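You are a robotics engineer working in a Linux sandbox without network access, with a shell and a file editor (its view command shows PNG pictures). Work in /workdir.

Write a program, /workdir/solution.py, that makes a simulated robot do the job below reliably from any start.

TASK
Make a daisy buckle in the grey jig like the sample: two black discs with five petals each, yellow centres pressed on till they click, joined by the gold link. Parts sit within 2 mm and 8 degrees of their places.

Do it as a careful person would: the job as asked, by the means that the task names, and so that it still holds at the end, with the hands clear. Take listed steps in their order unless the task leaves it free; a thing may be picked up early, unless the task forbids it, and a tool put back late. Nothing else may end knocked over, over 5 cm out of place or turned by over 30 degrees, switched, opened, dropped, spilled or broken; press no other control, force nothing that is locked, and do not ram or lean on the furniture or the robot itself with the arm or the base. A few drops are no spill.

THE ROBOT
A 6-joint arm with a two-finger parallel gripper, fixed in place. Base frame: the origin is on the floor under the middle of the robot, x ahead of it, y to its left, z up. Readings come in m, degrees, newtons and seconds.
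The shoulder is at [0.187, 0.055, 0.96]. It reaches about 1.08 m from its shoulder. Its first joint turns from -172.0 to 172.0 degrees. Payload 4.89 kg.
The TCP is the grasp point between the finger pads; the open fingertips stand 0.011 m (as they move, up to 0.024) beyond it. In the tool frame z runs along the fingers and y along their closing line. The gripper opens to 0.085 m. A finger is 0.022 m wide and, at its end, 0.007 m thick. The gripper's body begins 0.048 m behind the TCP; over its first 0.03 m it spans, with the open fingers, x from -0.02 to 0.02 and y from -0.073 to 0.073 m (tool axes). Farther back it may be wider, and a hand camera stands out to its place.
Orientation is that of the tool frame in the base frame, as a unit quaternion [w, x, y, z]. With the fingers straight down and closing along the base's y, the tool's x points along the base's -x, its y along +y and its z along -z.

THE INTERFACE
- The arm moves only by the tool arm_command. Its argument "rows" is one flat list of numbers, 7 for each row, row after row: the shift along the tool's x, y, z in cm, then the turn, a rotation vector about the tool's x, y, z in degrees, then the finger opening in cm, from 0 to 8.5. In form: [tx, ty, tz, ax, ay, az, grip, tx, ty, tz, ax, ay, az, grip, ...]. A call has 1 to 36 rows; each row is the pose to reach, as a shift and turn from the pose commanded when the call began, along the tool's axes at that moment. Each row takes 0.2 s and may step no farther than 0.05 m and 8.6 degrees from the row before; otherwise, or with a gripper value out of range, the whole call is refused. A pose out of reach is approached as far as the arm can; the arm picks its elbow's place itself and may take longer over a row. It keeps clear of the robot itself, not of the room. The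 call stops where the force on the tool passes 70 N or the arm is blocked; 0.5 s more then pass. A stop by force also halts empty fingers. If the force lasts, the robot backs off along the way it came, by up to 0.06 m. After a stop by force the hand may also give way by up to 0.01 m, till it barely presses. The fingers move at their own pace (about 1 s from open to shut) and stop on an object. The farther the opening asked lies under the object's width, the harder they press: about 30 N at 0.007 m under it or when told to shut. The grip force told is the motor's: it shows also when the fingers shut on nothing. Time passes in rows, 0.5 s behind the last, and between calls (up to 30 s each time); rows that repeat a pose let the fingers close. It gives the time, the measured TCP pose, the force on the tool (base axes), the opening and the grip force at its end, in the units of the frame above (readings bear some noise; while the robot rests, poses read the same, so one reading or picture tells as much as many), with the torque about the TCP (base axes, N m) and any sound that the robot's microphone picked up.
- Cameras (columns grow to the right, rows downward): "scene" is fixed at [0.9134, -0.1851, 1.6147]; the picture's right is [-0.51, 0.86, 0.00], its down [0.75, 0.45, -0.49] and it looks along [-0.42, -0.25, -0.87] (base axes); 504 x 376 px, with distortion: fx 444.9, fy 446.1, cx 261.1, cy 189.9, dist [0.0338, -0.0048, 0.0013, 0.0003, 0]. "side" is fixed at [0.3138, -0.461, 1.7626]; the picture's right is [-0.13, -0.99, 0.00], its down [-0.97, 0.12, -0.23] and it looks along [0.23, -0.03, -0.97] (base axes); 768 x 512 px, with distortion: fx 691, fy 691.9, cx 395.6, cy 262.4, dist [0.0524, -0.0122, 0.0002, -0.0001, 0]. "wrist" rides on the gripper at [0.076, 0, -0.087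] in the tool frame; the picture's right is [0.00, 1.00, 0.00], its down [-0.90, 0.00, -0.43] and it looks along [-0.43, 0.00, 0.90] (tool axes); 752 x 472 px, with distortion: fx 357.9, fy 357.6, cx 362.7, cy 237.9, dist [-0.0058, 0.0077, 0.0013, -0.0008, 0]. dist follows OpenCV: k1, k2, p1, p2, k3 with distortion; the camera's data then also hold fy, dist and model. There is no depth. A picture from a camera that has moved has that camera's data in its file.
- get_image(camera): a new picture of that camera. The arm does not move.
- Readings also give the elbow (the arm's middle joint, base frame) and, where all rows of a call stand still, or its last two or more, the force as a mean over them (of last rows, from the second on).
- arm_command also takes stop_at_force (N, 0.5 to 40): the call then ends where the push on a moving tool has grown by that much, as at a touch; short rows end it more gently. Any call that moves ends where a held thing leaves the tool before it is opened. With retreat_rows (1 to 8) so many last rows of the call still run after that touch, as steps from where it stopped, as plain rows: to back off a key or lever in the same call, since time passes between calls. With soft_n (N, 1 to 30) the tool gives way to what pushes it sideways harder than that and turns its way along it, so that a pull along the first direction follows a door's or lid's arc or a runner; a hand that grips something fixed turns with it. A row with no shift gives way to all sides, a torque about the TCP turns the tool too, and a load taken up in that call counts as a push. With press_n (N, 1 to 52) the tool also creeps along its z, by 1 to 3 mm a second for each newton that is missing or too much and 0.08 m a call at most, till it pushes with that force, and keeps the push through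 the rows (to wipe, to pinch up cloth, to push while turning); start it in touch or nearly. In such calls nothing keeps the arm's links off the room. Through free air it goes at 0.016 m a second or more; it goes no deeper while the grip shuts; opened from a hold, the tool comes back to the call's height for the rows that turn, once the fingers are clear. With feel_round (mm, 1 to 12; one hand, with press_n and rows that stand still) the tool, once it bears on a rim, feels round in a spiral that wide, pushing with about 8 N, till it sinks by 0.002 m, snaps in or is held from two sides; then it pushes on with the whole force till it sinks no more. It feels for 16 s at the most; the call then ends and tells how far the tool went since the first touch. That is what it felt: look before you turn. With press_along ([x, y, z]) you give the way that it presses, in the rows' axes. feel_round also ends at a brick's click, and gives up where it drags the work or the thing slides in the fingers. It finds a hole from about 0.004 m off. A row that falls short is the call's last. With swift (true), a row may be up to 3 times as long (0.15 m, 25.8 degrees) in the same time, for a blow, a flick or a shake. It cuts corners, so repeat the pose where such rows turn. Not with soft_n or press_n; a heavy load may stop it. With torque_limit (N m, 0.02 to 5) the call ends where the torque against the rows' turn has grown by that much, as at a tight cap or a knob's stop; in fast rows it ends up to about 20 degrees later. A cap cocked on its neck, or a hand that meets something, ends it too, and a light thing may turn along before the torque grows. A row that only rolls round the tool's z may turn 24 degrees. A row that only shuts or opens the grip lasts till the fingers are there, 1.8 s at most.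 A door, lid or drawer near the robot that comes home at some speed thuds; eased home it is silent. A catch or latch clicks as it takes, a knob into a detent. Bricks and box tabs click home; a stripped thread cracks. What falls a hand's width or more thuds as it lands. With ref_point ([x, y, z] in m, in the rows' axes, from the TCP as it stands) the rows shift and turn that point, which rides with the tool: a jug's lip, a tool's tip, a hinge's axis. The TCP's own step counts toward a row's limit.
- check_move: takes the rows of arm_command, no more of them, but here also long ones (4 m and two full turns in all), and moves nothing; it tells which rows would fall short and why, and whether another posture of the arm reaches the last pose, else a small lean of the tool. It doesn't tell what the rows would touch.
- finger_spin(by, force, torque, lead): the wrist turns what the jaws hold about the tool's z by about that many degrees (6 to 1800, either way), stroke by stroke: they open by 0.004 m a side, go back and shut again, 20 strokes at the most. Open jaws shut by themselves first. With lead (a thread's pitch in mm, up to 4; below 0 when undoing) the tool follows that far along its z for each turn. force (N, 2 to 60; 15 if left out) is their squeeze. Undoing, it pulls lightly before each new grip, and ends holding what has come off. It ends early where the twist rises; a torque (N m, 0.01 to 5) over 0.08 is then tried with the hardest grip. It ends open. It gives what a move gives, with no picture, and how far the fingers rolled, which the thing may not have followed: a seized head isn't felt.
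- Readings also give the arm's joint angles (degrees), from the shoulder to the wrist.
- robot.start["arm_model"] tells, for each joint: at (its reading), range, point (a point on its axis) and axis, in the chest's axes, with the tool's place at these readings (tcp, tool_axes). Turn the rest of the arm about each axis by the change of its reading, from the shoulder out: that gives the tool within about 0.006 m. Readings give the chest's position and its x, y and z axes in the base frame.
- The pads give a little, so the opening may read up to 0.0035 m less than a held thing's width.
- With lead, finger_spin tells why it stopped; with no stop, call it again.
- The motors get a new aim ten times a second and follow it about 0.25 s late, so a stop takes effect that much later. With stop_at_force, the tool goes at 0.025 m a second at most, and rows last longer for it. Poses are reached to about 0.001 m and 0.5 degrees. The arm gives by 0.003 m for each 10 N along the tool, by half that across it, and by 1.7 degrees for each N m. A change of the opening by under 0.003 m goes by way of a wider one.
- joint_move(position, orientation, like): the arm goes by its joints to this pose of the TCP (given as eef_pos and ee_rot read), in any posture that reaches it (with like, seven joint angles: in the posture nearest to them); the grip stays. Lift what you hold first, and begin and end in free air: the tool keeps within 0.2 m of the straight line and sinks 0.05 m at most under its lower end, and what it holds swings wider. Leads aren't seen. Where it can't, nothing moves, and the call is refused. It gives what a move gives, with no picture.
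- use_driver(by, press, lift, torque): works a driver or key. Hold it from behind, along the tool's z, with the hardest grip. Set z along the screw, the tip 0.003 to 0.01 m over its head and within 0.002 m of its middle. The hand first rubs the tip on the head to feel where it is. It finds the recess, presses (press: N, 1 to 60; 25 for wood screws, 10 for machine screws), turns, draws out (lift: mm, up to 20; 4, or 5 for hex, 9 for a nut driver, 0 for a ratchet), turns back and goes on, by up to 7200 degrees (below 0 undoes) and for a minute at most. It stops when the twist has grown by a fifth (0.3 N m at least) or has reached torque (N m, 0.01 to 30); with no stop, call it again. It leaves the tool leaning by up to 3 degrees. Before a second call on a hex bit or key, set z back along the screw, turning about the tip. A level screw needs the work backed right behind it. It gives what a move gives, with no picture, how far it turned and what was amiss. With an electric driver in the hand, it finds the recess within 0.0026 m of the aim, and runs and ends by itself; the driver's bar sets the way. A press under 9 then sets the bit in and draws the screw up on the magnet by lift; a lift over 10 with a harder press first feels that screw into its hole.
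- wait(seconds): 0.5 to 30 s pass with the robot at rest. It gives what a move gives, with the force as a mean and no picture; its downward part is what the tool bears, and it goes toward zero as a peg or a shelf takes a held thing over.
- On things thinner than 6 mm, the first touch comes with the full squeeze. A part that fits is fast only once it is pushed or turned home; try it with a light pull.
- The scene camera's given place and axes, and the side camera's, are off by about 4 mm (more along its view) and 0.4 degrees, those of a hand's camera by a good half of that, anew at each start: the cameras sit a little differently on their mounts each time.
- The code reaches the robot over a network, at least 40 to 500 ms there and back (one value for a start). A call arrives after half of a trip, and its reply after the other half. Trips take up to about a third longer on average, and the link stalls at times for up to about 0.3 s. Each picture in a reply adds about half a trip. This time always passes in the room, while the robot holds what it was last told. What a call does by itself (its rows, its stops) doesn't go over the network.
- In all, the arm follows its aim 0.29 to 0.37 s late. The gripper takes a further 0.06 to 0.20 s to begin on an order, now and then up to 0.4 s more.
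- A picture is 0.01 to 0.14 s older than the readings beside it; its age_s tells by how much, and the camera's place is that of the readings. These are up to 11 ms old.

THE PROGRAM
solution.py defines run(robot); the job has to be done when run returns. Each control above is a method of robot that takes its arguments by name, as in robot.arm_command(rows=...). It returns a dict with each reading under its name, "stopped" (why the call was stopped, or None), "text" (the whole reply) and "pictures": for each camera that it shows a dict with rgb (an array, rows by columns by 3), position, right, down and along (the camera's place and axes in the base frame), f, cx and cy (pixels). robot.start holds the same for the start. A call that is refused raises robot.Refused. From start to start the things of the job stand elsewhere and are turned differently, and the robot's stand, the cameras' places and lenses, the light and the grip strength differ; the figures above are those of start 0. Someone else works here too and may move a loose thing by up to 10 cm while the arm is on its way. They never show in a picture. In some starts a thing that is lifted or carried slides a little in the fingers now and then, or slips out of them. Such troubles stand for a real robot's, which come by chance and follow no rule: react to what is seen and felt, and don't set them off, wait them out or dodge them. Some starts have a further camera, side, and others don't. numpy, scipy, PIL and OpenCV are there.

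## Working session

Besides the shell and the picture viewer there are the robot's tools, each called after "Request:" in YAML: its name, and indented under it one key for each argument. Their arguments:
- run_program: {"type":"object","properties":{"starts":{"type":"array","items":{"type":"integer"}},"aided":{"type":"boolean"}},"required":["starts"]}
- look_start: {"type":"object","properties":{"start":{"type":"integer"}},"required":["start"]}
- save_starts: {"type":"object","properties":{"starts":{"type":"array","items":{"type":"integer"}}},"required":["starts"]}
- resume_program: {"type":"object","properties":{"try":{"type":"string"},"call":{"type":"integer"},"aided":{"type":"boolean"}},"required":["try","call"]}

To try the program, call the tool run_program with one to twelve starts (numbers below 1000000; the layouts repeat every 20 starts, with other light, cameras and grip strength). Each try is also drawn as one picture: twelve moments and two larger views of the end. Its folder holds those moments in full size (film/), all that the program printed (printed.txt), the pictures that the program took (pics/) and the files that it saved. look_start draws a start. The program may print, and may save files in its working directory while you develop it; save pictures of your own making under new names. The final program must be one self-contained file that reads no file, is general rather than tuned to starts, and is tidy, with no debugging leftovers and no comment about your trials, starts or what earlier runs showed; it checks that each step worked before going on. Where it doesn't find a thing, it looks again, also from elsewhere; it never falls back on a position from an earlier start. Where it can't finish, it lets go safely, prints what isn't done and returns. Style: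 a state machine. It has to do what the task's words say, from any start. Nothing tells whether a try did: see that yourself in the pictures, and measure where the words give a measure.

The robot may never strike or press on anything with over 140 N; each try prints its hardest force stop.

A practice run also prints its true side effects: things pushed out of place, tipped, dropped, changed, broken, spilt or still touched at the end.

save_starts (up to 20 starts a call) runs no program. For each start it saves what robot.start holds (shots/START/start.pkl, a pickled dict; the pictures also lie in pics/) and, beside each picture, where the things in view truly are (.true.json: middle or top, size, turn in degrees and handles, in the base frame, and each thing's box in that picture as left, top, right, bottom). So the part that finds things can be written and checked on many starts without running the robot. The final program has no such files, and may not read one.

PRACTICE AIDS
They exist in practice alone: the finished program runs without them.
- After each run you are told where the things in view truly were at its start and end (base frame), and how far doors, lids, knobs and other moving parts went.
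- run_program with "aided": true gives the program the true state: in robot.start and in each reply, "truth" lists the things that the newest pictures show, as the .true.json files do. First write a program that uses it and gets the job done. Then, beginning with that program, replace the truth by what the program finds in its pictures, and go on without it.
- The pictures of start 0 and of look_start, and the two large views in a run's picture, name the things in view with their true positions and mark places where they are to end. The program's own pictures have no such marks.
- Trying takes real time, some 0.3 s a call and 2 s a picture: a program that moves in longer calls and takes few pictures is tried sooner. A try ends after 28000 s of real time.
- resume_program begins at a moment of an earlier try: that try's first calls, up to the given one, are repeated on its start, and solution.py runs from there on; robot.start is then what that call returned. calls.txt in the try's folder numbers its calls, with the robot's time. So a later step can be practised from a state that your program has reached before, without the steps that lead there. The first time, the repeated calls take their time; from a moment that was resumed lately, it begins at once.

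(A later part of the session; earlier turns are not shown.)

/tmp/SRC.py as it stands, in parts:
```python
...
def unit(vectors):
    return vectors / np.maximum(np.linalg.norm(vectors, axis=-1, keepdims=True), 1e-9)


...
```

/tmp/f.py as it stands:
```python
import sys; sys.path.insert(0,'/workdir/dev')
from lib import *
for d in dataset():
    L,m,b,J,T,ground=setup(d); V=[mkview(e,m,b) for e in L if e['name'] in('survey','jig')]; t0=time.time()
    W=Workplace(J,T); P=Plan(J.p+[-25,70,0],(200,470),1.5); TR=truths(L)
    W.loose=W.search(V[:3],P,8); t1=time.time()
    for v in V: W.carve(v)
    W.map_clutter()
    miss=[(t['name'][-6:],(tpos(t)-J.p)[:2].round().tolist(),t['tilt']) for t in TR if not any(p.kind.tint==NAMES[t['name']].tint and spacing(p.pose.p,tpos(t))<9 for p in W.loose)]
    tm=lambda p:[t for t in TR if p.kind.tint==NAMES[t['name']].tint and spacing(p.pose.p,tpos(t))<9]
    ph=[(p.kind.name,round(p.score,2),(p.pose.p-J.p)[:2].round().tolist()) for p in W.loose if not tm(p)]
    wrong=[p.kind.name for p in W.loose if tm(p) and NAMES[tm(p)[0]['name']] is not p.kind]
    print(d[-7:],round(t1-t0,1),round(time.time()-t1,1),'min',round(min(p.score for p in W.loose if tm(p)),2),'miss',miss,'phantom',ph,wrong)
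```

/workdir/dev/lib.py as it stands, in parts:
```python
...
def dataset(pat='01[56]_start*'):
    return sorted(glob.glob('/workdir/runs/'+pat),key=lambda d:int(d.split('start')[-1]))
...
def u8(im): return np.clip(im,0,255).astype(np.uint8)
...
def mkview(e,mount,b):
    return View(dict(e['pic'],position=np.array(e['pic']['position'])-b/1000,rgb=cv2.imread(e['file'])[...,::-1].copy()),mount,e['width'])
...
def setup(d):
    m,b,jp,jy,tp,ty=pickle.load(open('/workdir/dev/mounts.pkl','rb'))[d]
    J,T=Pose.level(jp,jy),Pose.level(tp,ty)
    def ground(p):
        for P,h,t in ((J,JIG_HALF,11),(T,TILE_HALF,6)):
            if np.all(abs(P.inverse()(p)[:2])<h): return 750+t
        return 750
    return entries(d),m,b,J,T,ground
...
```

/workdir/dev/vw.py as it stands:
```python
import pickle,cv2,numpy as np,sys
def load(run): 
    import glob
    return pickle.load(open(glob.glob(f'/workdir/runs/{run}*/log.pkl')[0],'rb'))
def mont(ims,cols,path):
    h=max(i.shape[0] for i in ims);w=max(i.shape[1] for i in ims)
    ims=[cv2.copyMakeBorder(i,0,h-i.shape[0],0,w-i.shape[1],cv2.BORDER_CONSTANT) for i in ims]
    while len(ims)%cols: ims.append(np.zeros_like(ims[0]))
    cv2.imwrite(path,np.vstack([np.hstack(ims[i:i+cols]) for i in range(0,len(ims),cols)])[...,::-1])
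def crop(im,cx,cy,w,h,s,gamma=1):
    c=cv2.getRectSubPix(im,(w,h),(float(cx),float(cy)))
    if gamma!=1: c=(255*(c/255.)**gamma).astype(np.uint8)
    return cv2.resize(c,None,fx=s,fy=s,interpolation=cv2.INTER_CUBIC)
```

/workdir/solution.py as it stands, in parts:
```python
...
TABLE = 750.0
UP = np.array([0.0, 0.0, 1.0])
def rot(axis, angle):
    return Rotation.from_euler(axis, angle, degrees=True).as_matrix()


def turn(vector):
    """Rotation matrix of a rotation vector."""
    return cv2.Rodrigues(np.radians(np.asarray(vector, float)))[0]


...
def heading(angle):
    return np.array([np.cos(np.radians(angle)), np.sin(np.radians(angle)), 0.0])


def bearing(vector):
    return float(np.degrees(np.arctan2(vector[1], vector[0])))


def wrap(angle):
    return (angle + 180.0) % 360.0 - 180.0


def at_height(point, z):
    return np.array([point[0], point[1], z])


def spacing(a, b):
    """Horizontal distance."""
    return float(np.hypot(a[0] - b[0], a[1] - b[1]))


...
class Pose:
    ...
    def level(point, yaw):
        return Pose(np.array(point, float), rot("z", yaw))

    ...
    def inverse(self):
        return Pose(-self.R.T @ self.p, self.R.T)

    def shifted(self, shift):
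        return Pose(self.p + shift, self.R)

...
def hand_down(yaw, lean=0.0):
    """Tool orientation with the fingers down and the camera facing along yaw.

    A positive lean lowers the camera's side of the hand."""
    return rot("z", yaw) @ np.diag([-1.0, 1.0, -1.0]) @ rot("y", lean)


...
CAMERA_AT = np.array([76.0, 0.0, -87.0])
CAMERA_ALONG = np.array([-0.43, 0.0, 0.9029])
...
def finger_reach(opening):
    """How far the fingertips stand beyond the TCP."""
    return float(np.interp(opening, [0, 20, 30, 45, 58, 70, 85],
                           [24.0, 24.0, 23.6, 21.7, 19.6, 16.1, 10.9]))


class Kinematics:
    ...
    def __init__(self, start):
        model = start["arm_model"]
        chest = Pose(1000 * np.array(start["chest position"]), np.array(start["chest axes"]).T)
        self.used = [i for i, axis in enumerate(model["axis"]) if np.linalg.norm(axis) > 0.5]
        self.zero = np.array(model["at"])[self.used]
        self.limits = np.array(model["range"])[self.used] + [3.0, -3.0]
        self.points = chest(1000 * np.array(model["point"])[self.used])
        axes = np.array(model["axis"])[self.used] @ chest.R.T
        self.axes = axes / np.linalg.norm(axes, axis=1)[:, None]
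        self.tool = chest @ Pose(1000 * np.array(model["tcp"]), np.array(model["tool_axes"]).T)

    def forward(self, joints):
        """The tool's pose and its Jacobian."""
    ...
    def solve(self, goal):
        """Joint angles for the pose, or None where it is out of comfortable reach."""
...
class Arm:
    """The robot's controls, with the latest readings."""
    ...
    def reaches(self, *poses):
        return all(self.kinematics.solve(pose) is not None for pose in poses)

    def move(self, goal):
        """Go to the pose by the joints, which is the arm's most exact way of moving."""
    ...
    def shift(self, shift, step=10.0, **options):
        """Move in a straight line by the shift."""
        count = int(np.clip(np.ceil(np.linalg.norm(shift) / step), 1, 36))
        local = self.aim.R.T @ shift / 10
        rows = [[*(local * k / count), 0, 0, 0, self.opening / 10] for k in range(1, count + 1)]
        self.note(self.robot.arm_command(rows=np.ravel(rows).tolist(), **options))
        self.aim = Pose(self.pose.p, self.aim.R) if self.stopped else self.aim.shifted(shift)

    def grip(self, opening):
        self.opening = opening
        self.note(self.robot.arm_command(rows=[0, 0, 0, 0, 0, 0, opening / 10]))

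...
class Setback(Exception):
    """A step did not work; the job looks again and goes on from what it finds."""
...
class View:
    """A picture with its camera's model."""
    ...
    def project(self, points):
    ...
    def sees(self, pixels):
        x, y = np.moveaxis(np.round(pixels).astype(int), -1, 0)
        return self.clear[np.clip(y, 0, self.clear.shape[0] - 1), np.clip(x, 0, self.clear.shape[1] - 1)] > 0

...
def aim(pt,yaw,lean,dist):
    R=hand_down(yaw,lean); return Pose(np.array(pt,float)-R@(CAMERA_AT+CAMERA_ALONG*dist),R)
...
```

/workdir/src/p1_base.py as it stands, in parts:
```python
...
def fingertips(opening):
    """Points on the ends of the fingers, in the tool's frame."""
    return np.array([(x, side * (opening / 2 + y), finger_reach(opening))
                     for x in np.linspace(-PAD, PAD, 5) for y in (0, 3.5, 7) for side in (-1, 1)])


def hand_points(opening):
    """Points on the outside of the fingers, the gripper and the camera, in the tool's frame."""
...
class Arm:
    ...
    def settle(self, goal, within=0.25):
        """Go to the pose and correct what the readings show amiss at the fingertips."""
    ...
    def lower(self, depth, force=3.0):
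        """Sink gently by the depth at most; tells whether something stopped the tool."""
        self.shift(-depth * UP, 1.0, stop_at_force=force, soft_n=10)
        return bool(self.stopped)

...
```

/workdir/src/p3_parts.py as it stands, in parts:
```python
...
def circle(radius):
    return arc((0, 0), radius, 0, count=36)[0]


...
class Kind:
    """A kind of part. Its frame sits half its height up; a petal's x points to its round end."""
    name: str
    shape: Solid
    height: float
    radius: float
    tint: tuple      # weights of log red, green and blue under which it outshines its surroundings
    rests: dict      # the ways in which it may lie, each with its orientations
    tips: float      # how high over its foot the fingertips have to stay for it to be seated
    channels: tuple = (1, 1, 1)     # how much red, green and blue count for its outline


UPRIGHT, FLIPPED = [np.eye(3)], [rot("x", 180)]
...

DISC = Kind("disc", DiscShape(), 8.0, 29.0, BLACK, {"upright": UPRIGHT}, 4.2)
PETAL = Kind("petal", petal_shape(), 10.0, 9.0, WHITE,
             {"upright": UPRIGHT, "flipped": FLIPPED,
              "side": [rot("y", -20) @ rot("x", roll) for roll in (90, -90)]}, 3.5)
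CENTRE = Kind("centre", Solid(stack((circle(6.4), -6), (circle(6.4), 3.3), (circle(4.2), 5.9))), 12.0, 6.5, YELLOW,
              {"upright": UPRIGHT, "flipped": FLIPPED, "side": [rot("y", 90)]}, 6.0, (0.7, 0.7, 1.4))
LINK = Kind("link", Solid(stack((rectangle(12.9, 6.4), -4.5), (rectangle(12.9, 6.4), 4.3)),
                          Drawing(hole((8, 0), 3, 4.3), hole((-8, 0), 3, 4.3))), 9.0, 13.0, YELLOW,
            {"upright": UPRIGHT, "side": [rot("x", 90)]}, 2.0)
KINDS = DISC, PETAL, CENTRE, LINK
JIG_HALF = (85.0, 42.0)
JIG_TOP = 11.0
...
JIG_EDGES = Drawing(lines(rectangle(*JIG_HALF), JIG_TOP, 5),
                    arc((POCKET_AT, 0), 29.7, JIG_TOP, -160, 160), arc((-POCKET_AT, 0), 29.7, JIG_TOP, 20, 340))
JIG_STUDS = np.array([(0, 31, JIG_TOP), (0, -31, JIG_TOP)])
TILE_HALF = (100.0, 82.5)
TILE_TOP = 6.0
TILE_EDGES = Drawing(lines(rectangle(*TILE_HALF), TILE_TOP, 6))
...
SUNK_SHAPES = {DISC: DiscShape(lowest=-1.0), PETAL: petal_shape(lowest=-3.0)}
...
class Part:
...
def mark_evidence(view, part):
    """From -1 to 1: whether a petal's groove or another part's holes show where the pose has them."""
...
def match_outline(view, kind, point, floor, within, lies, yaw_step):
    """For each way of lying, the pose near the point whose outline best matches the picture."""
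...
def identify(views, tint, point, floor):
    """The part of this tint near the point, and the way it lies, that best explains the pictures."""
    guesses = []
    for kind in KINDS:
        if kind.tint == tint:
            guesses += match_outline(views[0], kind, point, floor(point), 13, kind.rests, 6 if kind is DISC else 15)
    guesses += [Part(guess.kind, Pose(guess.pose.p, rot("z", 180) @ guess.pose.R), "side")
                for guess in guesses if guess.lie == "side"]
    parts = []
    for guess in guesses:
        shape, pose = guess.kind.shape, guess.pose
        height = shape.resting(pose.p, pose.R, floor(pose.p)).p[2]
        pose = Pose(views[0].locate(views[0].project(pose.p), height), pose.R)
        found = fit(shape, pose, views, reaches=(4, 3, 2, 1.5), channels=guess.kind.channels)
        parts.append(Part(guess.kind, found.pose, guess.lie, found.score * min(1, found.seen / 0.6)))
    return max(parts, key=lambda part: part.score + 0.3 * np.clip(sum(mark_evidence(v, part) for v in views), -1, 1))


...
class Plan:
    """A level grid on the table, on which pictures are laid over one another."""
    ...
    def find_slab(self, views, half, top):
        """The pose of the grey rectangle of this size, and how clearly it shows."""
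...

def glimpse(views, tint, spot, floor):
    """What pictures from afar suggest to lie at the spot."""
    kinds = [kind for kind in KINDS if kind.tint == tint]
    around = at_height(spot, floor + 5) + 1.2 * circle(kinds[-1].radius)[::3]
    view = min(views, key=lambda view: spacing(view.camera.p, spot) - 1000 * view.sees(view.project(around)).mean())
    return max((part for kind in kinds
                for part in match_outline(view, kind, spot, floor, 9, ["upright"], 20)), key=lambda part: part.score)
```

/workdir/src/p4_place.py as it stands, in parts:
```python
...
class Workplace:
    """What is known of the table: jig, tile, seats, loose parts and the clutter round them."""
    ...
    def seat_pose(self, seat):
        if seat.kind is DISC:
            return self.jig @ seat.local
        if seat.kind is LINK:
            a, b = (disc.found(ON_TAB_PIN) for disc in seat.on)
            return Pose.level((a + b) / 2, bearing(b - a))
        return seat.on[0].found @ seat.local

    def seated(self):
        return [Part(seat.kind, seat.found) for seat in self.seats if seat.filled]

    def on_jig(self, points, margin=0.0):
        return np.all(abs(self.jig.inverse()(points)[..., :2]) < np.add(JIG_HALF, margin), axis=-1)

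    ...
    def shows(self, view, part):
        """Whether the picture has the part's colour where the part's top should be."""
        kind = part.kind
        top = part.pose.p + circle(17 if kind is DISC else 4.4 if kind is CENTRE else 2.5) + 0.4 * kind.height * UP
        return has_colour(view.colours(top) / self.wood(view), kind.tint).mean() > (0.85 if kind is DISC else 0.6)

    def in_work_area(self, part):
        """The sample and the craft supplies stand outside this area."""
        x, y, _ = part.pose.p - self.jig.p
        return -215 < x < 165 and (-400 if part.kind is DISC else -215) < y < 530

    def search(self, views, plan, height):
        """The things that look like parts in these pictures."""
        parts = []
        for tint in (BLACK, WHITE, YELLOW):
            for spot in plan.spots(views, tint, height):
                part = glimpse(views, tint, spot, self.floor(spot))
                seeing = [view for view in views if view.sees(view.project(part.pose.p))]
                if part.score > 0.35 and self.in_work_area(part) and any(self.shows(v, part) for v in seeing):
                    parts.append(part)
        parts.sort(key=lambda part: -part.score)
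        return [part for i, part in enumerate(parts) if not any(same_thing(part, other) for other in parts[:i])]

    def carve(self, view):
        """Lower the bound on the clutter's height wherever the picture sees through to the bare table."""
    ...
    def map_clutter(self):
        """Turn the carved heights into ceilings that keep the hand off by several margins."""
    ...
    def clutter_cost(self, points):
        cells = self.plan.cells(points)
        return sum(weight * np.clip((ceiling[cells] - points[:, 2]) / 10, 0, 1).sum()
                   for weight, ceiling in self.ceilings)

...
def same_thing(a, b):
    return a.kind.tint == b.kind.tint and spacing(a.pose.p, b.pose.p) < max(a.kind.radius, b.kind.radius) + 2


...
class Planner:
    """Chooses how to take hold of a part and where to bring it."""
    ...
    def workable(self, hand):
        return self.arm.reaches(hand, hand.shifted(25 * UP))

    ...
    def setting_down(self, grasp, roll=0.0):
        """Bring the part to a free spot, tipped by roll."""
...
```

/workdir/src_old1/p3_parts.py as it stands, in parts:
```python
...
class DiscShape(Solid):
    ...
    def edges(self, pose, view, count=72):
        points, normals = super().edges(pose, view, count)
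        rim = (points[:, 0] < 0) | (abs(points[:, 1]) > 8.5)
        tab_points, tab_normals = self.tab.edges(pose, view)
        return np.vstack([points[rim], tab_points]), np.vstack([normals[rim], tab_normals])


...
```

```bash
cd /workdir; python3 - <<'E'
s=open('src/p3_parts.py').read()
a=s.index('def glimpse(')
s=s[:a]+'''def glimpse(views, tint, spot, floor):
    """What pictures from afar suggest to lie at the spot. A raised thing shows there in one of them only."""
    kinds = [kind for kind in KINDS if kind.tint == tint]
    around = at_height(spot, floor + 5) + 1.2 * circle(kinds[-1].radius)[::3]
    seen = {view: view.sees(view.project(around)).mean() for view in views}
    first, *others = sorted(views, key=lambda view: spacing(view.camera.p, spot) - 1000 * seen[view])
    part = max((match_outline(first, kind, spot, floor, 9, ["upright"], 20)[0] for kind in kinds),
               key=lambda part: part.score + 0.3 * mark_evidence(first, part))
    again = [match_outline(view, part.kind, part.pose.p, floor, 3, ["upright"], 20)[0].score
             for view in others[:2] if seen[view] == 1]
    part.score = min(part.score, max(again, default=1) + 0.05)
    return part
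'''
s=s.replace("(0, 31, JIG_TOP), (0, -31, JIG_TOP)","(0, 32, JIG_TOP), (0, -32, JIG_TOP)")
open('src/p3_parts.py','w').write(s)
s=open('src/p4_place.py').read()
a=s.index('    def in_work_area'); b=s.index('    def search')
s=s[:a]+'''    def among_supplies(self, point):
        """The jars, the glass and the other craft supplies stand behind the jig."""
        return point[0] > self.jig.p[0] + 108

    def in_work_area(self, part):
        """The sample and the spare clay shapes lie outside this area, and the jig's studs are no parts."""
        x, y, _ = part.pose.p - self.jig.p
        stud = min(spacing(part.pose.p, stud) for stud in self.jig(JIG_STUDS)) < 8 and part.score < 0.6
        return -215 < x < 185 and (-400 if part.kind is DISC else -215) < y < 530 and not stud

'''+s[b:]
open('src/p4_place.py','w').write(s)
E
python3 /tmp/f.py
cat > src/p5_job.py <<'E'


# ---------------------------------------------------------------- the job

SURVEYS = [(-90, -30, range(-270, 400, 110)),      # camera heading, line before the jig, stations along it
           (90, -10, range(-160, 520, 110)),
           (0, 20, range(-250, 500, 120)),
           (-60, -90, range(-250, 500, 120))]
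FEELING = [(0, 0)] + [tuple(radius * heading(angle)[:2]) for radius, angles in
                      ((0.8, (0, 180, 90, 270)), (1.3, (45, 225, 135, 315)), (1.7, (0, 180, 90, 270)))
                      for angle in angles]
MOST_SETBACKS = 25
MOST_TRANSFERS = 70


class Job:
    """The state machine. Each state is a method that does one step, checks it and returns the next state."""

    def __init__(self, robot):
        self.arm = Arm(robot)
        self.fixed_cameras = [name for name in robot.start["pictures"] if name != "wrist"]
        self.failures = Setback, robot.Refused
        self.mount = np.zeros(6)
        self.offsets = []
        self.place = self.planner = None
        self.rough_jig = None
        self.part = None          # the part in work
        self.transfer = None      # where it is going, while it is between the fingers
        self.setbacks = self.transfers = self.surveys = 0

    def run(self):
        state = self.find_jig
        while state:
            debug(self, "STATE", state.__name__)  # DBG
            try:
                state = state()
            except self.failures as setback:
                print("Setback:", setback)
                self.setbacks += 1
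                state = self.recover if self.setbacks <= MOST_SETBACKS else self.finish
                if self.setbacks > MOST_SETBACKS + 3:
                    return self.report()

    # ---- getting about

    def above(self, pose, height):
        """The pose raised till the fingertips are that high over the table, and drawn in to within reach."""
        lowest = pose(fingertips(self.arm.width))[:, 2].min()
        if lowest > TABLE + height - 2:
            return pose
        raised = pose.shifted((TABLE + height - lowest) * UP)
        inward = unit(at_height(self.arm.kinematics.points[0] - pose.p, 0))
        nearer = (raised.shifted(step * inward) for step in (0, 4, 8, 16, 32, -16, -32, 64))
        return next((pose for pose in nearer if self.arm.reaches(pose)), raised)

    def way_is_clear(self, start, end):
        ends = [self.arm.kinematics.solve(pose) for pose in (start, end)]
        if ends[0] is None or ends[1] is None:
            return False
        steps = 4 + int(np.abs(ends[1] - ends[0]).max() / 8 + spacing(start.p, end.p) / 30)
        hands = [self.arm.kinematics.forward(joints)[0](hand_points(self.arm.width))
                 for joints in np.linspace(*ends, steps)]
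        costs = [self.place.clutter_cost(points) if self.place else 0 for points in hands]
        return min(points[:, 2].min() for points in hands) > TABLE + 39 and max(costs) < max(costs[0], costs[-1]) + 0.5

    def travel(self, goal):
        """Go up, across and down, as low as the things on the table allow."""
        for height in (45, 65, 90, 125, 160) if self.place else (125, 160):
            route = [self.above(self.arm.aim, height), self.above(goal, height)]
            if self.way_is_clear(*route):
                break
        if height > 45: debug(self, "travel at", height)  # DBG
        for pose in route + [goal]:
            if pose is not self.arm.aim:
                self.arm.move(pose)

    def view(self):
        """A picture from the hand, set in the frame of the arm's readings."""
        picture = dict(self.arm.picture())
        self.offsets.append(np.array(picture["position"]) - self.arm.pose(CAMERA_AT) / 1000)
        picture["position"] = picture["position"] - np.median(self.offsets, axis=0)
        debug_view(self, picture)  # DBG
        return View(picture, self.mount, self.arm.width)

    def look(self, point, yaws, leans=(25, 15, 5, -5, -15, -25), distance=170.0):
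        """A picture of the point, from the first of these directions that the hand can take; else None."""
        for farther in (0, 40, 90):
            for lean in leans:
                for yaw in yaws:
                    R = hand_down(yaw, lean)
                    pose = Pose(point + 12 * heading(yaw) - R @ (CAMERA_AT + (distance + farther) * CAMERA_ALONG), R)
                    points = pose(hand_points(self.arm.width))
                    cramped = self.place and self.place.clutter_cost(points) > 0.5
                    if points[:, 2].min() > TABLE + 36 and not cramped and self.arm.reaches(pose):
                        self.travel(pose)
                        return self.view()
        return None

    def outward(self, point):
        return bearing(point - self.arm.kinematics.points[0])

    def overview(self, middle, number):
        yaw, line, stations = SURVEYS[number % len(SURVEYS)]
        self.arm.grip(0)
        views = [self.look(middle + (line, y, 0), (yaw, 0.7 * yaw), (20, 10, 0, -10, -20), 300) for y in stations]
        return [view for view in views if view]

    # ---- states

    def find_jig(self):
        """Find the jig roughly, with a fixed camera or else from above."""
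        ahead = np.array([650.0, -350.0, TABLE])
        cameras = self.fixed_cameras + [None]
        camera = cameras[self.setbacks % len(cameras)]
        views = [View(self.arm.picture(camera))] if camera else self.overview(ahead - 100 * UP * 0, self.setbacks)
        self.rough_jig, clearness = Plan(ahead, (350, 450), 3.0).find_slab(views, JIG_HALF, JIG_TOP)
        debug(self, "rough", self.rough_jig and self.rough_jig.p, clearness)  # DBG
        if clearness < 0.25:
            raise Setback("the jig does not show")
        return self.measure_jig

    def measure_jig(self):
        """Measure the jig from many sides, which also tells how the camera sits on the hand."""
        survey = self.overview(self.rough_jig.p, 0)
        plan = Plan(self.rough_jig.p, (260, 450), 3.0)
        jig, _ = plan.find_slab(survey, JIG_HALF, JIG_TOP)
        if jig is None:
            raise Setback("the jig is not where it seemed to be")
        self.arm.grip(85)
        out = self.outward(jig.p)
        close = [self.look(jig.p + JIG_TOP * UP, (yaw,), (lean, lean - 8, lean - 16), distance) for yaw, lean, distance in
                 ((out - 130, 10, 230), (-90, 25, 200), (-90, 0, 190), (out, -25, 190), (0, 0, 190), (70, 10, 190))]
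        views = survey + [view for view in close if view]
        found = fit(JIG_EDGES, jig, views, reaches=(12, 9, 6, 4), mount=np.zeros(6))
        found = fit(JIG_EDGES, found.pose, views, reaches=(3, 2, 1.5), mount=found.mount)
        debug(self, "jig", found.pose.p, found.pose.yaw, found.score, found.mount, len(views))  # DBG
        if found.score < 0.55:
            raise Setback("the jig's edges do not match")
        self.mount = found.mount
        tile, _ = plan.find_slab(survey, TILE_HALF, TILE_TOP)
        tile = tile and fit(TILE_EDGES, tile, survey, reaches=(6, 4, 2))
        debug(self, "tile", tile.pose.p, tile.pose.yaw, tile.score)  # DBG
        self.place = Workplace(found.pose, tile.pose if tile and tile.score > 0.35 else None)
        self.planner = Planner(self.arm, self.place)
        for view in views:
            self.place.carve(view)
        self.list_parts(survey)
        return self.choose

    def list_parts(self, views):
        place = self.place
        parts = place.search(views, Plan(place.jig.p + (-15, 65, 0), (205, 470), 1.5), 8)
        place.loose = [part for part in parts if not any(same_thing(part, other) for other in place.seated())
                       and (self.surveys > 1 or not place.among_supplies(part.pose.p))]
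        place.map_clutter()
        debug_parts(self)  # DBG

    def survey(self):
        """Look over the table again, each time from elsewhere."""
        self.surveys += 1
        views = self.overview(self.place.jig.p, self.surveys)
        for view in views:
            self.place.carve(view)
        self.list_parts(views)
        return self.check_jig

    def choose(self):
        """Decide what to do next: clear the jig of strays, press a centre home or fetch the next part."""
        place = self.place
        strays = [part for part in place.loose if place.on_jig(part.pose.p)]
        seat = next((seat for seat in place.seats if not seat.filled or seat.kind is CENTRE and not seat.clicked), None)
        if self.transfers >= MOST_TRANSFERS or not (seat or strays):
            return self.finish
        if not strays and seat.filled:
            return self.press
        parts = strays or [part for part in place.loose if part.kind is seat.kind]
        if not parts:
            return self.survey if self.surveys < 2 * len(SURVEYS) else self.finish
        self.part = max(parts, key=lambda part: part.score)
        return self.inspect

    def inspect(self):
        """Look at the part from close by, and from more sides if it does not plainly stand upright."""
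        place, point, tint = self.place, self.part.pose.p, self.part.kind.tint
        place.loose = [part for part in place.loose if part is not self.part]
        self.arm.grip(68 if self.part.kind is DISC else 22)
        out = self.outward(point)
        distance = 260 if place.among_supplies(point) else 170
        view = self.look(point, out + np.array([0, -45, 45, -80, 80]), distance=distance)
        if view is None:
            raise Setback("a part lies where the hand cannot look at it")
        part = identify([view], tint, point, place.floor)
        debug_part(self, "inspect", part, view)  # DBG
        if part.score < 0.45 or not place.shows(view, part):
            return self.choose
        if part.lie != "upright" or part.score < part.kind.plain:
            yaw = bearing(part.pose.R[:, 2]) if part.lie == "side" else part.pose.yaw + 90
            others = [self.look(part.pose.p, side + np.array([0, 30, -30]), (-12, 0), distance - 10)
                      for side in (yaw, yaw + 180)]
            views = [view] + [other for other in others if other]
            part = identify(views, tint, part.pose.p, place.floor)
            if part.lie != "side" and part.score < part.kind.plain - 0.08:
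                part.lie = "leaning"
            for other in views: debug_part(self, "again", part, other)  # DBG
            if part.score < 0.3:
                return self.choose
        if part.kind is not self.part.kind and not place.on_jig(part.pose.p):
            place.loose.append(part)
            return self.choose
        self.part = part
        return self.pick

    def open_seats(self, kind):
        """The empty seats for this kind, if it is its turn."""
        empty = [seat for seat in self.place.seats if not seat.filled]
        return [seat for seat in empty if seat.kind is kind is empty[0].kind]

    def pick(self):
        """Take hold of the part, if it is still there, and lift it."""
        arm, part = self.arm, self.part
        self.transfers += 1
        transfer = self.planner.plan(part, self.open_seats(part.kind))
        grasp = transfer.grasp
        debug(self, "plan", "seat" if transfer.seat else "down", "lean", grasp.lean, "cost", grasp.cost, "w", grasp.width, grasp.opening, "yaw", bearing(-grasp.hand.R[:, 0]), "to", transfer.release.p, bearing(-transfer.release.R[:, 0]))  # DBG
        arm.grip(grasp.opening)
        self.travel(grasp.hand.shifted(25 * UP))
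        view = self.view()
        still = fit(part.kind.shape, part.pose, [view], channels=part.kind.channels)
        debug_part(self, f"pre seen {still.seen:.2f} d {spacing(still.pose.p, part.pose.p):.2f} shows {self.place.shows(view, part)}", Part(part.kind, still.pose, part.lie, still.score), view)  # DBG
        if still.score < 0.2 or spacing(still.pose.p, part.pose.p) > 3:
            raise Setback(f"the {part.kind.name} has gone from its place")
        arm.settle(grasp.hand)
        if np.linalg.norm(arm.force) > 6:
            raise Setback("the fingers came down on something")
        self.transfer = transfer
        arm.grip(max(grasp.width - 7, 0))
        held = arm.pose.inverse() @ part.pose
        grasp.held = Pose(held.p * (1, 0, 1) + grasp.held.p * (0, 1, 0), held.R)
        debug(self, "grip", arm.width, "want", grasp.width, "err", arm.pose.p - grasp.hand.p, arm.force)  # DBG
        arm.move(grasp.hand.shifted(25 * UP))
        self.check_grip()
        fits = abs(arm.width - grasp.width) < 2.0
        if transfer.seat and not fits:
            raise Setback(f"the {part.kind.name} sits askew in the fingers")
        return self.insert if transfer.seat else self.set_down

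    def holding(self):
        return self.transfer is not None and self.arm.width > self.arm.opening + 2

    def check_grip(self):
        if not self.holding():
            raise Setback(f"the {self.part.kind.name} is not between the fingers")

    def insert(self):
        """Carry the part to its seat, see that it has not slid, and feel it into place."""
        arm, place, kind = self.arm, self.place, self.part.kind
        grasp, seat, release = self.transfer.grasp, self.transfer.seat, self.transfer.release
        goal = Pose(place.seat_pose(seat).p, release.R @ self.planned_turn())
        self.travel(release.shifted(14 * UP))
        self.check_grip()
        view = self.view()
        expected = arm.pose @ grasp.held
        seen = fit(kind.shape, expected, [view], reaches=(6, 4, 2, 1.5), channels=kind.channels)
        slid = spacing(seen.pose.p, expected.p)
        debug_part(self, f"hand seen {seen.seen:.2f} d {np.round((seen.pose.p - expected.p) @ arm.pose.R, 2)} yaw {wrap(seen.pose.yaw - expected.yaw):.1f} w {arm.width:.1f}", Part(kind, seen.pose, "upright", seen.score), view)  # DBG
        if slid > 2.0 or seen.score < 0.3:
            raise Setback(f"the {kind.name} has slid in the fingers")
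        hand = Pose(goal.p - release.R @ grasp.held.p, release.R)
        enough = 2.0 if kind is CENTRE else 0.0      # the fingers stop over the petals; the press does the rest
        for x, y in FEELING:
            arm.settle(hand.shifted(goal.R @ (x, y, 0) + (kind.entry + 1.7) * UP))
            at = arm.pose(grasp.held.p) - goal.p  # DBG
            touched = arm.lower(kind.entry + 1.7 + (-enough or 1.5))
            self.check_grip()
            high = arm.pose(grasp.held.p)[2] - goal.p[2]
            debug(self, "feel", kind.name, np.round((x, y), 1), "from", at @ goal.R, "to", (arm.pose(grasp.held.p) - goal.p) @ goal.R, touched, arm.sounds)  # DBG
            if high < enough + 0.9:
                break
        else:
            raise Setback(f"the {kind.name} does not go into its place")
        arm.grip(grasp.width + (8 if kind is DISC else 4))
        seat.filled, seat.found, self.transfer = True, goal, None
        self.surveys, self.planner.variety = 0, 0.0
        arm.move(arm.aim.shifted(22 * UP))
        return self.check_jig

    def planned_turn(self):
        return self.transfer.grasp.held.R

    def set_down(self):
        """Put the held part on a free spot of the table, and have another look at it there."""
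        arm, grasp, release = self.arm, self.transfer.grasp, self.transfer.release
        self.travel(release.shifted(9 * UP))
        self.check_grip()
        touched = arm.lower(11.0)
        debug(self, "down", touched, arm.pose.p - release.p, arm.width)  # DBG
        self.part = Part(self.part.kind, Pose.level(arm.pose(grasp.held.p), 0))
        arm.grip(min(arm.width + 9, 85))
        self.transfer = None
        arm.move(arm.aim.shifted(25 * UP))
        return self.check_jig_then_inspect

    def check_jig_then_inspect(self):
        return self.inspect

    def press(self):
        """Press a centre home with the shut fingertips, till it clicks."""
        arm, place = self.arm, self.place
        seat = next(seat for seat in place.seats if seat.kind is CENTRE and seat.filled and not seat.clicked)
        top = place.seat_pose(seat).p + 6.1 * UP
        hands = [Pose(top + finger_reach(0) * UP, hand_down(self.outward(top) + turned, lean))
                 for lean in (0, -5) for turned in (0, 45, -45)]
        hand = next((hand for hand in hands if self.planner.workable(hand)), hands[-1])
        arm.grip(0)
        self.travel(hand.shifted(8 * UP))
        arm.lower(14.0, 15.0)
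        high = arm.pose.p[2] - hand.p[2]
        debug(self, "press", high, arm.force, arm.stopped, arm.sounds)  # DBG
        arm.move(hand.shifted(22 * UP))
        if high > 1.0:
            seat.filled = False
            raise Setback("a centre does not click home")
        seat.clicked = True
        return self.check_jig

    def sits(self, seat, view):
        """Whether the picture shows the seat's part sitting right; notes where it sits."""
        kind, pose = seat.kind, self.place.seat_pose(seat)
        found = fit(SUNK_SHAPES.get(kind, kind.shape), seat.found if kind is DISC else pose, [view])
        turned = 0 if kind is CENTRE else abs(wrap(found.pose.yaw - pose.yaw))
        right = found.score > 0.45 and spacing(found.pose.p, pose.p) < 1.5 and turned < 6
        debug_seat(self, seat, found, pose, turned, view, right)  # DBG
        if right:
            seat.found = found.pose
        return right

    def check_jig(self):
        """See that all that was seated still sits right, and that nothing else lies on the jig."""
        place = self.place
        middle = place.jig.p + 16 * UP
        view = self.look(middle, (0, -25, -50))
        if view is None:
            raise Setback("the hand cannot look at the jig")
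        doubtful = [seat for seat in place.seats if seat.filled and not self.sits(seat, view)]
        if doubtful:
            view = self.look(middle, (-90, 90, -60)) or view
            for seat in doubtful:
                seat.filled = self.sits(seat, view)
                seat.clicked &= seat.filled
        strays = [part for part in place.search([view], Plan(middle, (100, 100), 1.5), 22)
                  if place.on_jig(part.pose.p) and not any(same_thing(part, other) for other in place.seated())]
        for part in strays: debug_part(self, "stray", part, view)  # DBG
        place.loose = [part for part in place.loose if not place.on_jig(part.pose.p)] + strays
        return self.choose

    def recover(self):
        """After a setback: put down what is held, come clear and look again."""
        arm = self.arm
        if self.place is None:
            return self.find_jig
        self.planner.variety += 1.5
        arm.shift(12 * UP)
        if self.holding():
            self.transfer = self.planner.setting_down(self.transfer.grasp) or self.transfer
            return self.set_down
        self.transfer = None
        arm.move(self.above(arm.aim, 50))
        return self.survey

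    def finish(self):
        """Let go of anything held and bring the hand clear of the work."""
        if self.holding():
            self.recover()()
        self.arm.move(self.above(self.arm.aim, 170))
        self.arm.grip(85)
        return self.report

    def report(self):
        seats = self.place.seats if self.place else []
        missing = [seat.kind.name for seat in seats if not seat.filled or seat.kind is CENTRE and not seat.clicked]
        if missing:
            print("Not done:", ", ".join(f"{missing.count(name)} x {name}" for name in dict.fromkeys(missing)))
        else:
            print("The buckle is assembled." if seats else "Not done: the jig was not found.")
        debug_end(self)  # DBG


def run(robot):
    Job(robot).run()
E
python3 - <<'E'
s=open('/workdir/src/p3_parts.py').read()
s=s.replace("""to be seated
""","""to be seated
    entry: float     # how high over its seat it rests if it misses the recess or the pin
    plain: float     # the match of its outline above which it surely stands level
""")
s=s.replace('UPRIGHT}, 4.2)','UPRIGHT}, 4.2, 3.0, 0.7)').replace('(90, -90)]}, 3.5)','(90, -90)]}, 3.5, 2.5, 0.85)').replace('6.0, (0.7','6.0, 5.0, 0.6, (0.7').replace('[rot("x", 90)]}, 2.0)','[rot("x", 90)]}, 2.0, 8.0, 0.62)')
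open('/workdir/src/p3_parts.py','w').write(s)
E
cat > dev/hook.py <<'E'


import json as _json
np.set_printoptions(precision=2, suppress=True, linewidth=200)
_VIEWS = []
_CROPS = []
_SEATS = []


def debug(job, *a):
    if _SEATS:
        print("  seats", " ".join(_SEATS)); _SEATS.clear()
    if a[0] == "STATE":
        job._state = a[1]
        if a[1] in ("choose", "inspect", "pick", "insert", "check_jig"): return
    print(f"[{len(_VIEWS)}]", *[f"{x:.2f}" if isinstance(x, (float, np.floating)) else x for x in a])


def debug_view(job, picture):
    _VIEWS.append(dict(pic={k: np.asarray(v).tolist() for k, v in picture.items() if k != "rgb"}, width=job.arm.width,
                       p=job.arm.pose.p.tolist(), R=job.arm.pose.R.tolist(), state=job._state, mount=job.mount.tolist()))
    _json.dump(_VIEWS, open("views.json", "w"))


def _crop(view, shape, pose, text, size):
    pts, n = shape.edges(pose, view)
    uv = view.project(pose(pts)); c = np.round(view.project(pose.p)); s = 160 / size
    im = cv2.getRectSubPix(np.uint8(np.clip(view.rgb, 0, 255)), (size, size), (float(c[0]), float(c[1])))
    im = cv2.resize(im, (160, 160), interpolation=cv2.INTER_CUBIC)
    for q, ok in zip((uv - c + size / 2) * s - 0.5, view.sees(uv)):
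        if 0 <= q[0] < 159 and 0 <= q[1] < 159: im[int(round(q[1])), int(round(q[0]))] = (255, 0, 0) if ok else (0, 0, 255)
    cv2.putText(im, text, (2, 10), 0, 0.36, (0, 255, 0), 1)
    _CROPS.append(im)
    ims = _CROPS + [0 * im] * (-len(_CROPS) % 10)
    cv2.imwrite("crops.png", np.vstack([np.hstack(ims[i:i + 10]) for i in range(0, len(ims), 10)])[..., ::-1])


def debug_part(job, what, part, view):
    debug(job, what, part.kind.name, part.lie, part.score, (part.pose.p - job.place.jig.p), f"yaw {part.pose.yaw:.0f}", f"mark {mark_evidence(view, part):.1f}")
    _VIEWS[-1].setdefault("parts", []).append(dict(what=what, kind=part.kind.name, p=part.pose.p.tolist(), R=part.pose.R.tolist()))
    _crop(view, part.kind.shape, part.pose, f"{len(_VIEWS)} {what[:4]} {part.lie[:4]} {part.score:.2f}", 240 if part.kind is DISC else 80)


def debug_parts(job):
    debug(job, "loose", [(p.kind.name[0], round(p.score, 2), *np.round(p.pose.p - job.place.jig.p)[:2].astype(int).tolist()) for p in job.place.loose])


def debug_seat(job, seat, found, pose, turned, view, right):
    _SEATS.append(f"{seat.kind.name[0]}{'' if right else '!!'}:{found.score:.2f}/{spacing(found.pose.p, pose.p):.1f}/{turned:.0f}")
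    if not right:
        _crop(view, SUNK_SHAPES.get(seat.kind, seat.kind.shape), found.pose, f"{len(_VIEWS)} seat {found.score:.2f}", 200 if seat.kind is DISC else 80)


def debug_end(job):
    print("END setbacks", job.setbacks, "transfers", job.transfers, "pictures", len(_VIEWS), "sounds", job.arm.sounds)
E
cat > build.sh <<'E'
#!/bin/bash
cd /workdir
if [ "$1" = final ]; then cat src/p*.py | grep -v '# DBG$' > solution.py; else cat src/p*.py dev/hook.py > solution.py; fi
python3 -m py_compile solution.py && wc -l solution.py
E
chmod +x build.sh; ./build.sh
```

```text
_start2 4.7 0.7 min 0.39 miss [] phantom [('petal', 0.84, [139.0, 90.0]), ('petal', 0.59, [129.0, -195.0])] []
_start3 5.0 0.8 min 0.38 miss [] phantom [('disc', 0.54, [118.0, 113.0]), ('centre', 0.53, [108.0, 260.0]), ('petal', 0.38, [126.0, 70.0]), ('centre', 0.36, [161.0, -203.0])] []
_start5 4.5 0.8 min 0.41 miss [(' petal', [-112.0, 276.0], 0)] phantom [('petal', 0.58, [129.0, -195.0]), ('petal', 0.54, [116.0, -213.0]), ('centre', 0.46, [107.0, 261.0])] ['centre']
_start6 4.3 0.8 min 0.43 miss [(' petal', [10.0, 337.0], 32)] phantom [('petal', 0.55, [130.0, -195.0]), ('disc', 0.4, [108.0, 112.0])] ['centre']
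_start7 5.2 0.7 min 0.39 miss [] phantom [('petal', 0.57, [129.0, -195.0]), ('link', 0.45, [112.0, 266.0])] ['centre']
_start8 5.6 1.1 min 0.46 miss [] phantom [('disc', 0.5, [112.0, 104.0])] ['centre']
_start9 4.7 0.6 min 0.36 miss [(' petal', [6.0, 244.0], 0), ('e disc', [-133.0, -218.0], 0)] phantom [('petal', 0.61, [135.0, -195.0]), ('petal', 0.49, [129.0, 115.0])] ['centre']
start11 3.7 0.8 min 0.42 miss [] phantom [('petal', 0.59, [129.0, -195.0])] []
start13 4.5 0.7 min 0.45 miss [] phantom [('petal', 0.84, [120.0, 82.0]), ('petal', 0.57, [130.0, -194.0]), ('disc', 0.51, [119.0, 114.0]), ('centre', 0.36, [160.0, -203.0])] ['centre', 'centre']
start14 4.6 0.9 min 0.47 miss [(' petal', [-21.0, 298.0], 0), (' petal', [-46.0, 244.0], 0)] phantom [('petal', 0.58, [128.0, -194.0]), ('disc', 0.48, [114.0, 112.0])] ['centre']
start15 5.3 0.9 min 0.5 miss [] phantom [('petal', 0.61, [129.0, -194.0]), ('centre', 0.51, [107.0, 261.0])] ['centre']
start16 5.0 0.9 min 0.49 miss [(' petal', [70.0, 198.0], 0)] phantom [('petal', 0.82, [121.0, 80.0]), ('petal', 0.56, [130.0, -194.0])] ['centre']
start18 4.9 0.8 min 0.37 miss [('centre', [73.0, 206.0], 0)] phantom [('petal', 0.8, [126.0, 81.0]), ('petal', 0.57, [129.0, -194.0]), ('disc', 0.53, [119.0, 112.0])] ['centre']
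start19 6.4 1.2 min 0.49 miss [] phantom [('petal', 0.56, [127.0, -194.0]), ('centre', 0.38, [107.0, 264.0]), ('centre', 0.36, [159.0, -203.0])] ['centre']
1454 solution.py
```

```bash
cd /workdir; cat > /tmp/c.py <<'E'
import sys; sys.path.insert(0,'/workdir/dev')
from lib import *
ims=[]
for s,p in ((13,(120,82)),(2,(139,90)),(13,(130,-194))):
    d=[x for x in dataset() if x.endswith(f'start{s}')][0]
    L,m,b,J,T,ground=setup(d)
    for e in L[1:4]+L[4:9:2]:
        v=mkview(e,m,b); ims.append(crop(u8(v.rgb),*np.clip(v.project(J.p+[*p,5]),0,[751,471]),110,110,2))
mont(ims,6,'/workdir/v/a.png')
E
python3 /tmp/c.py
```

```text
(no output)
```

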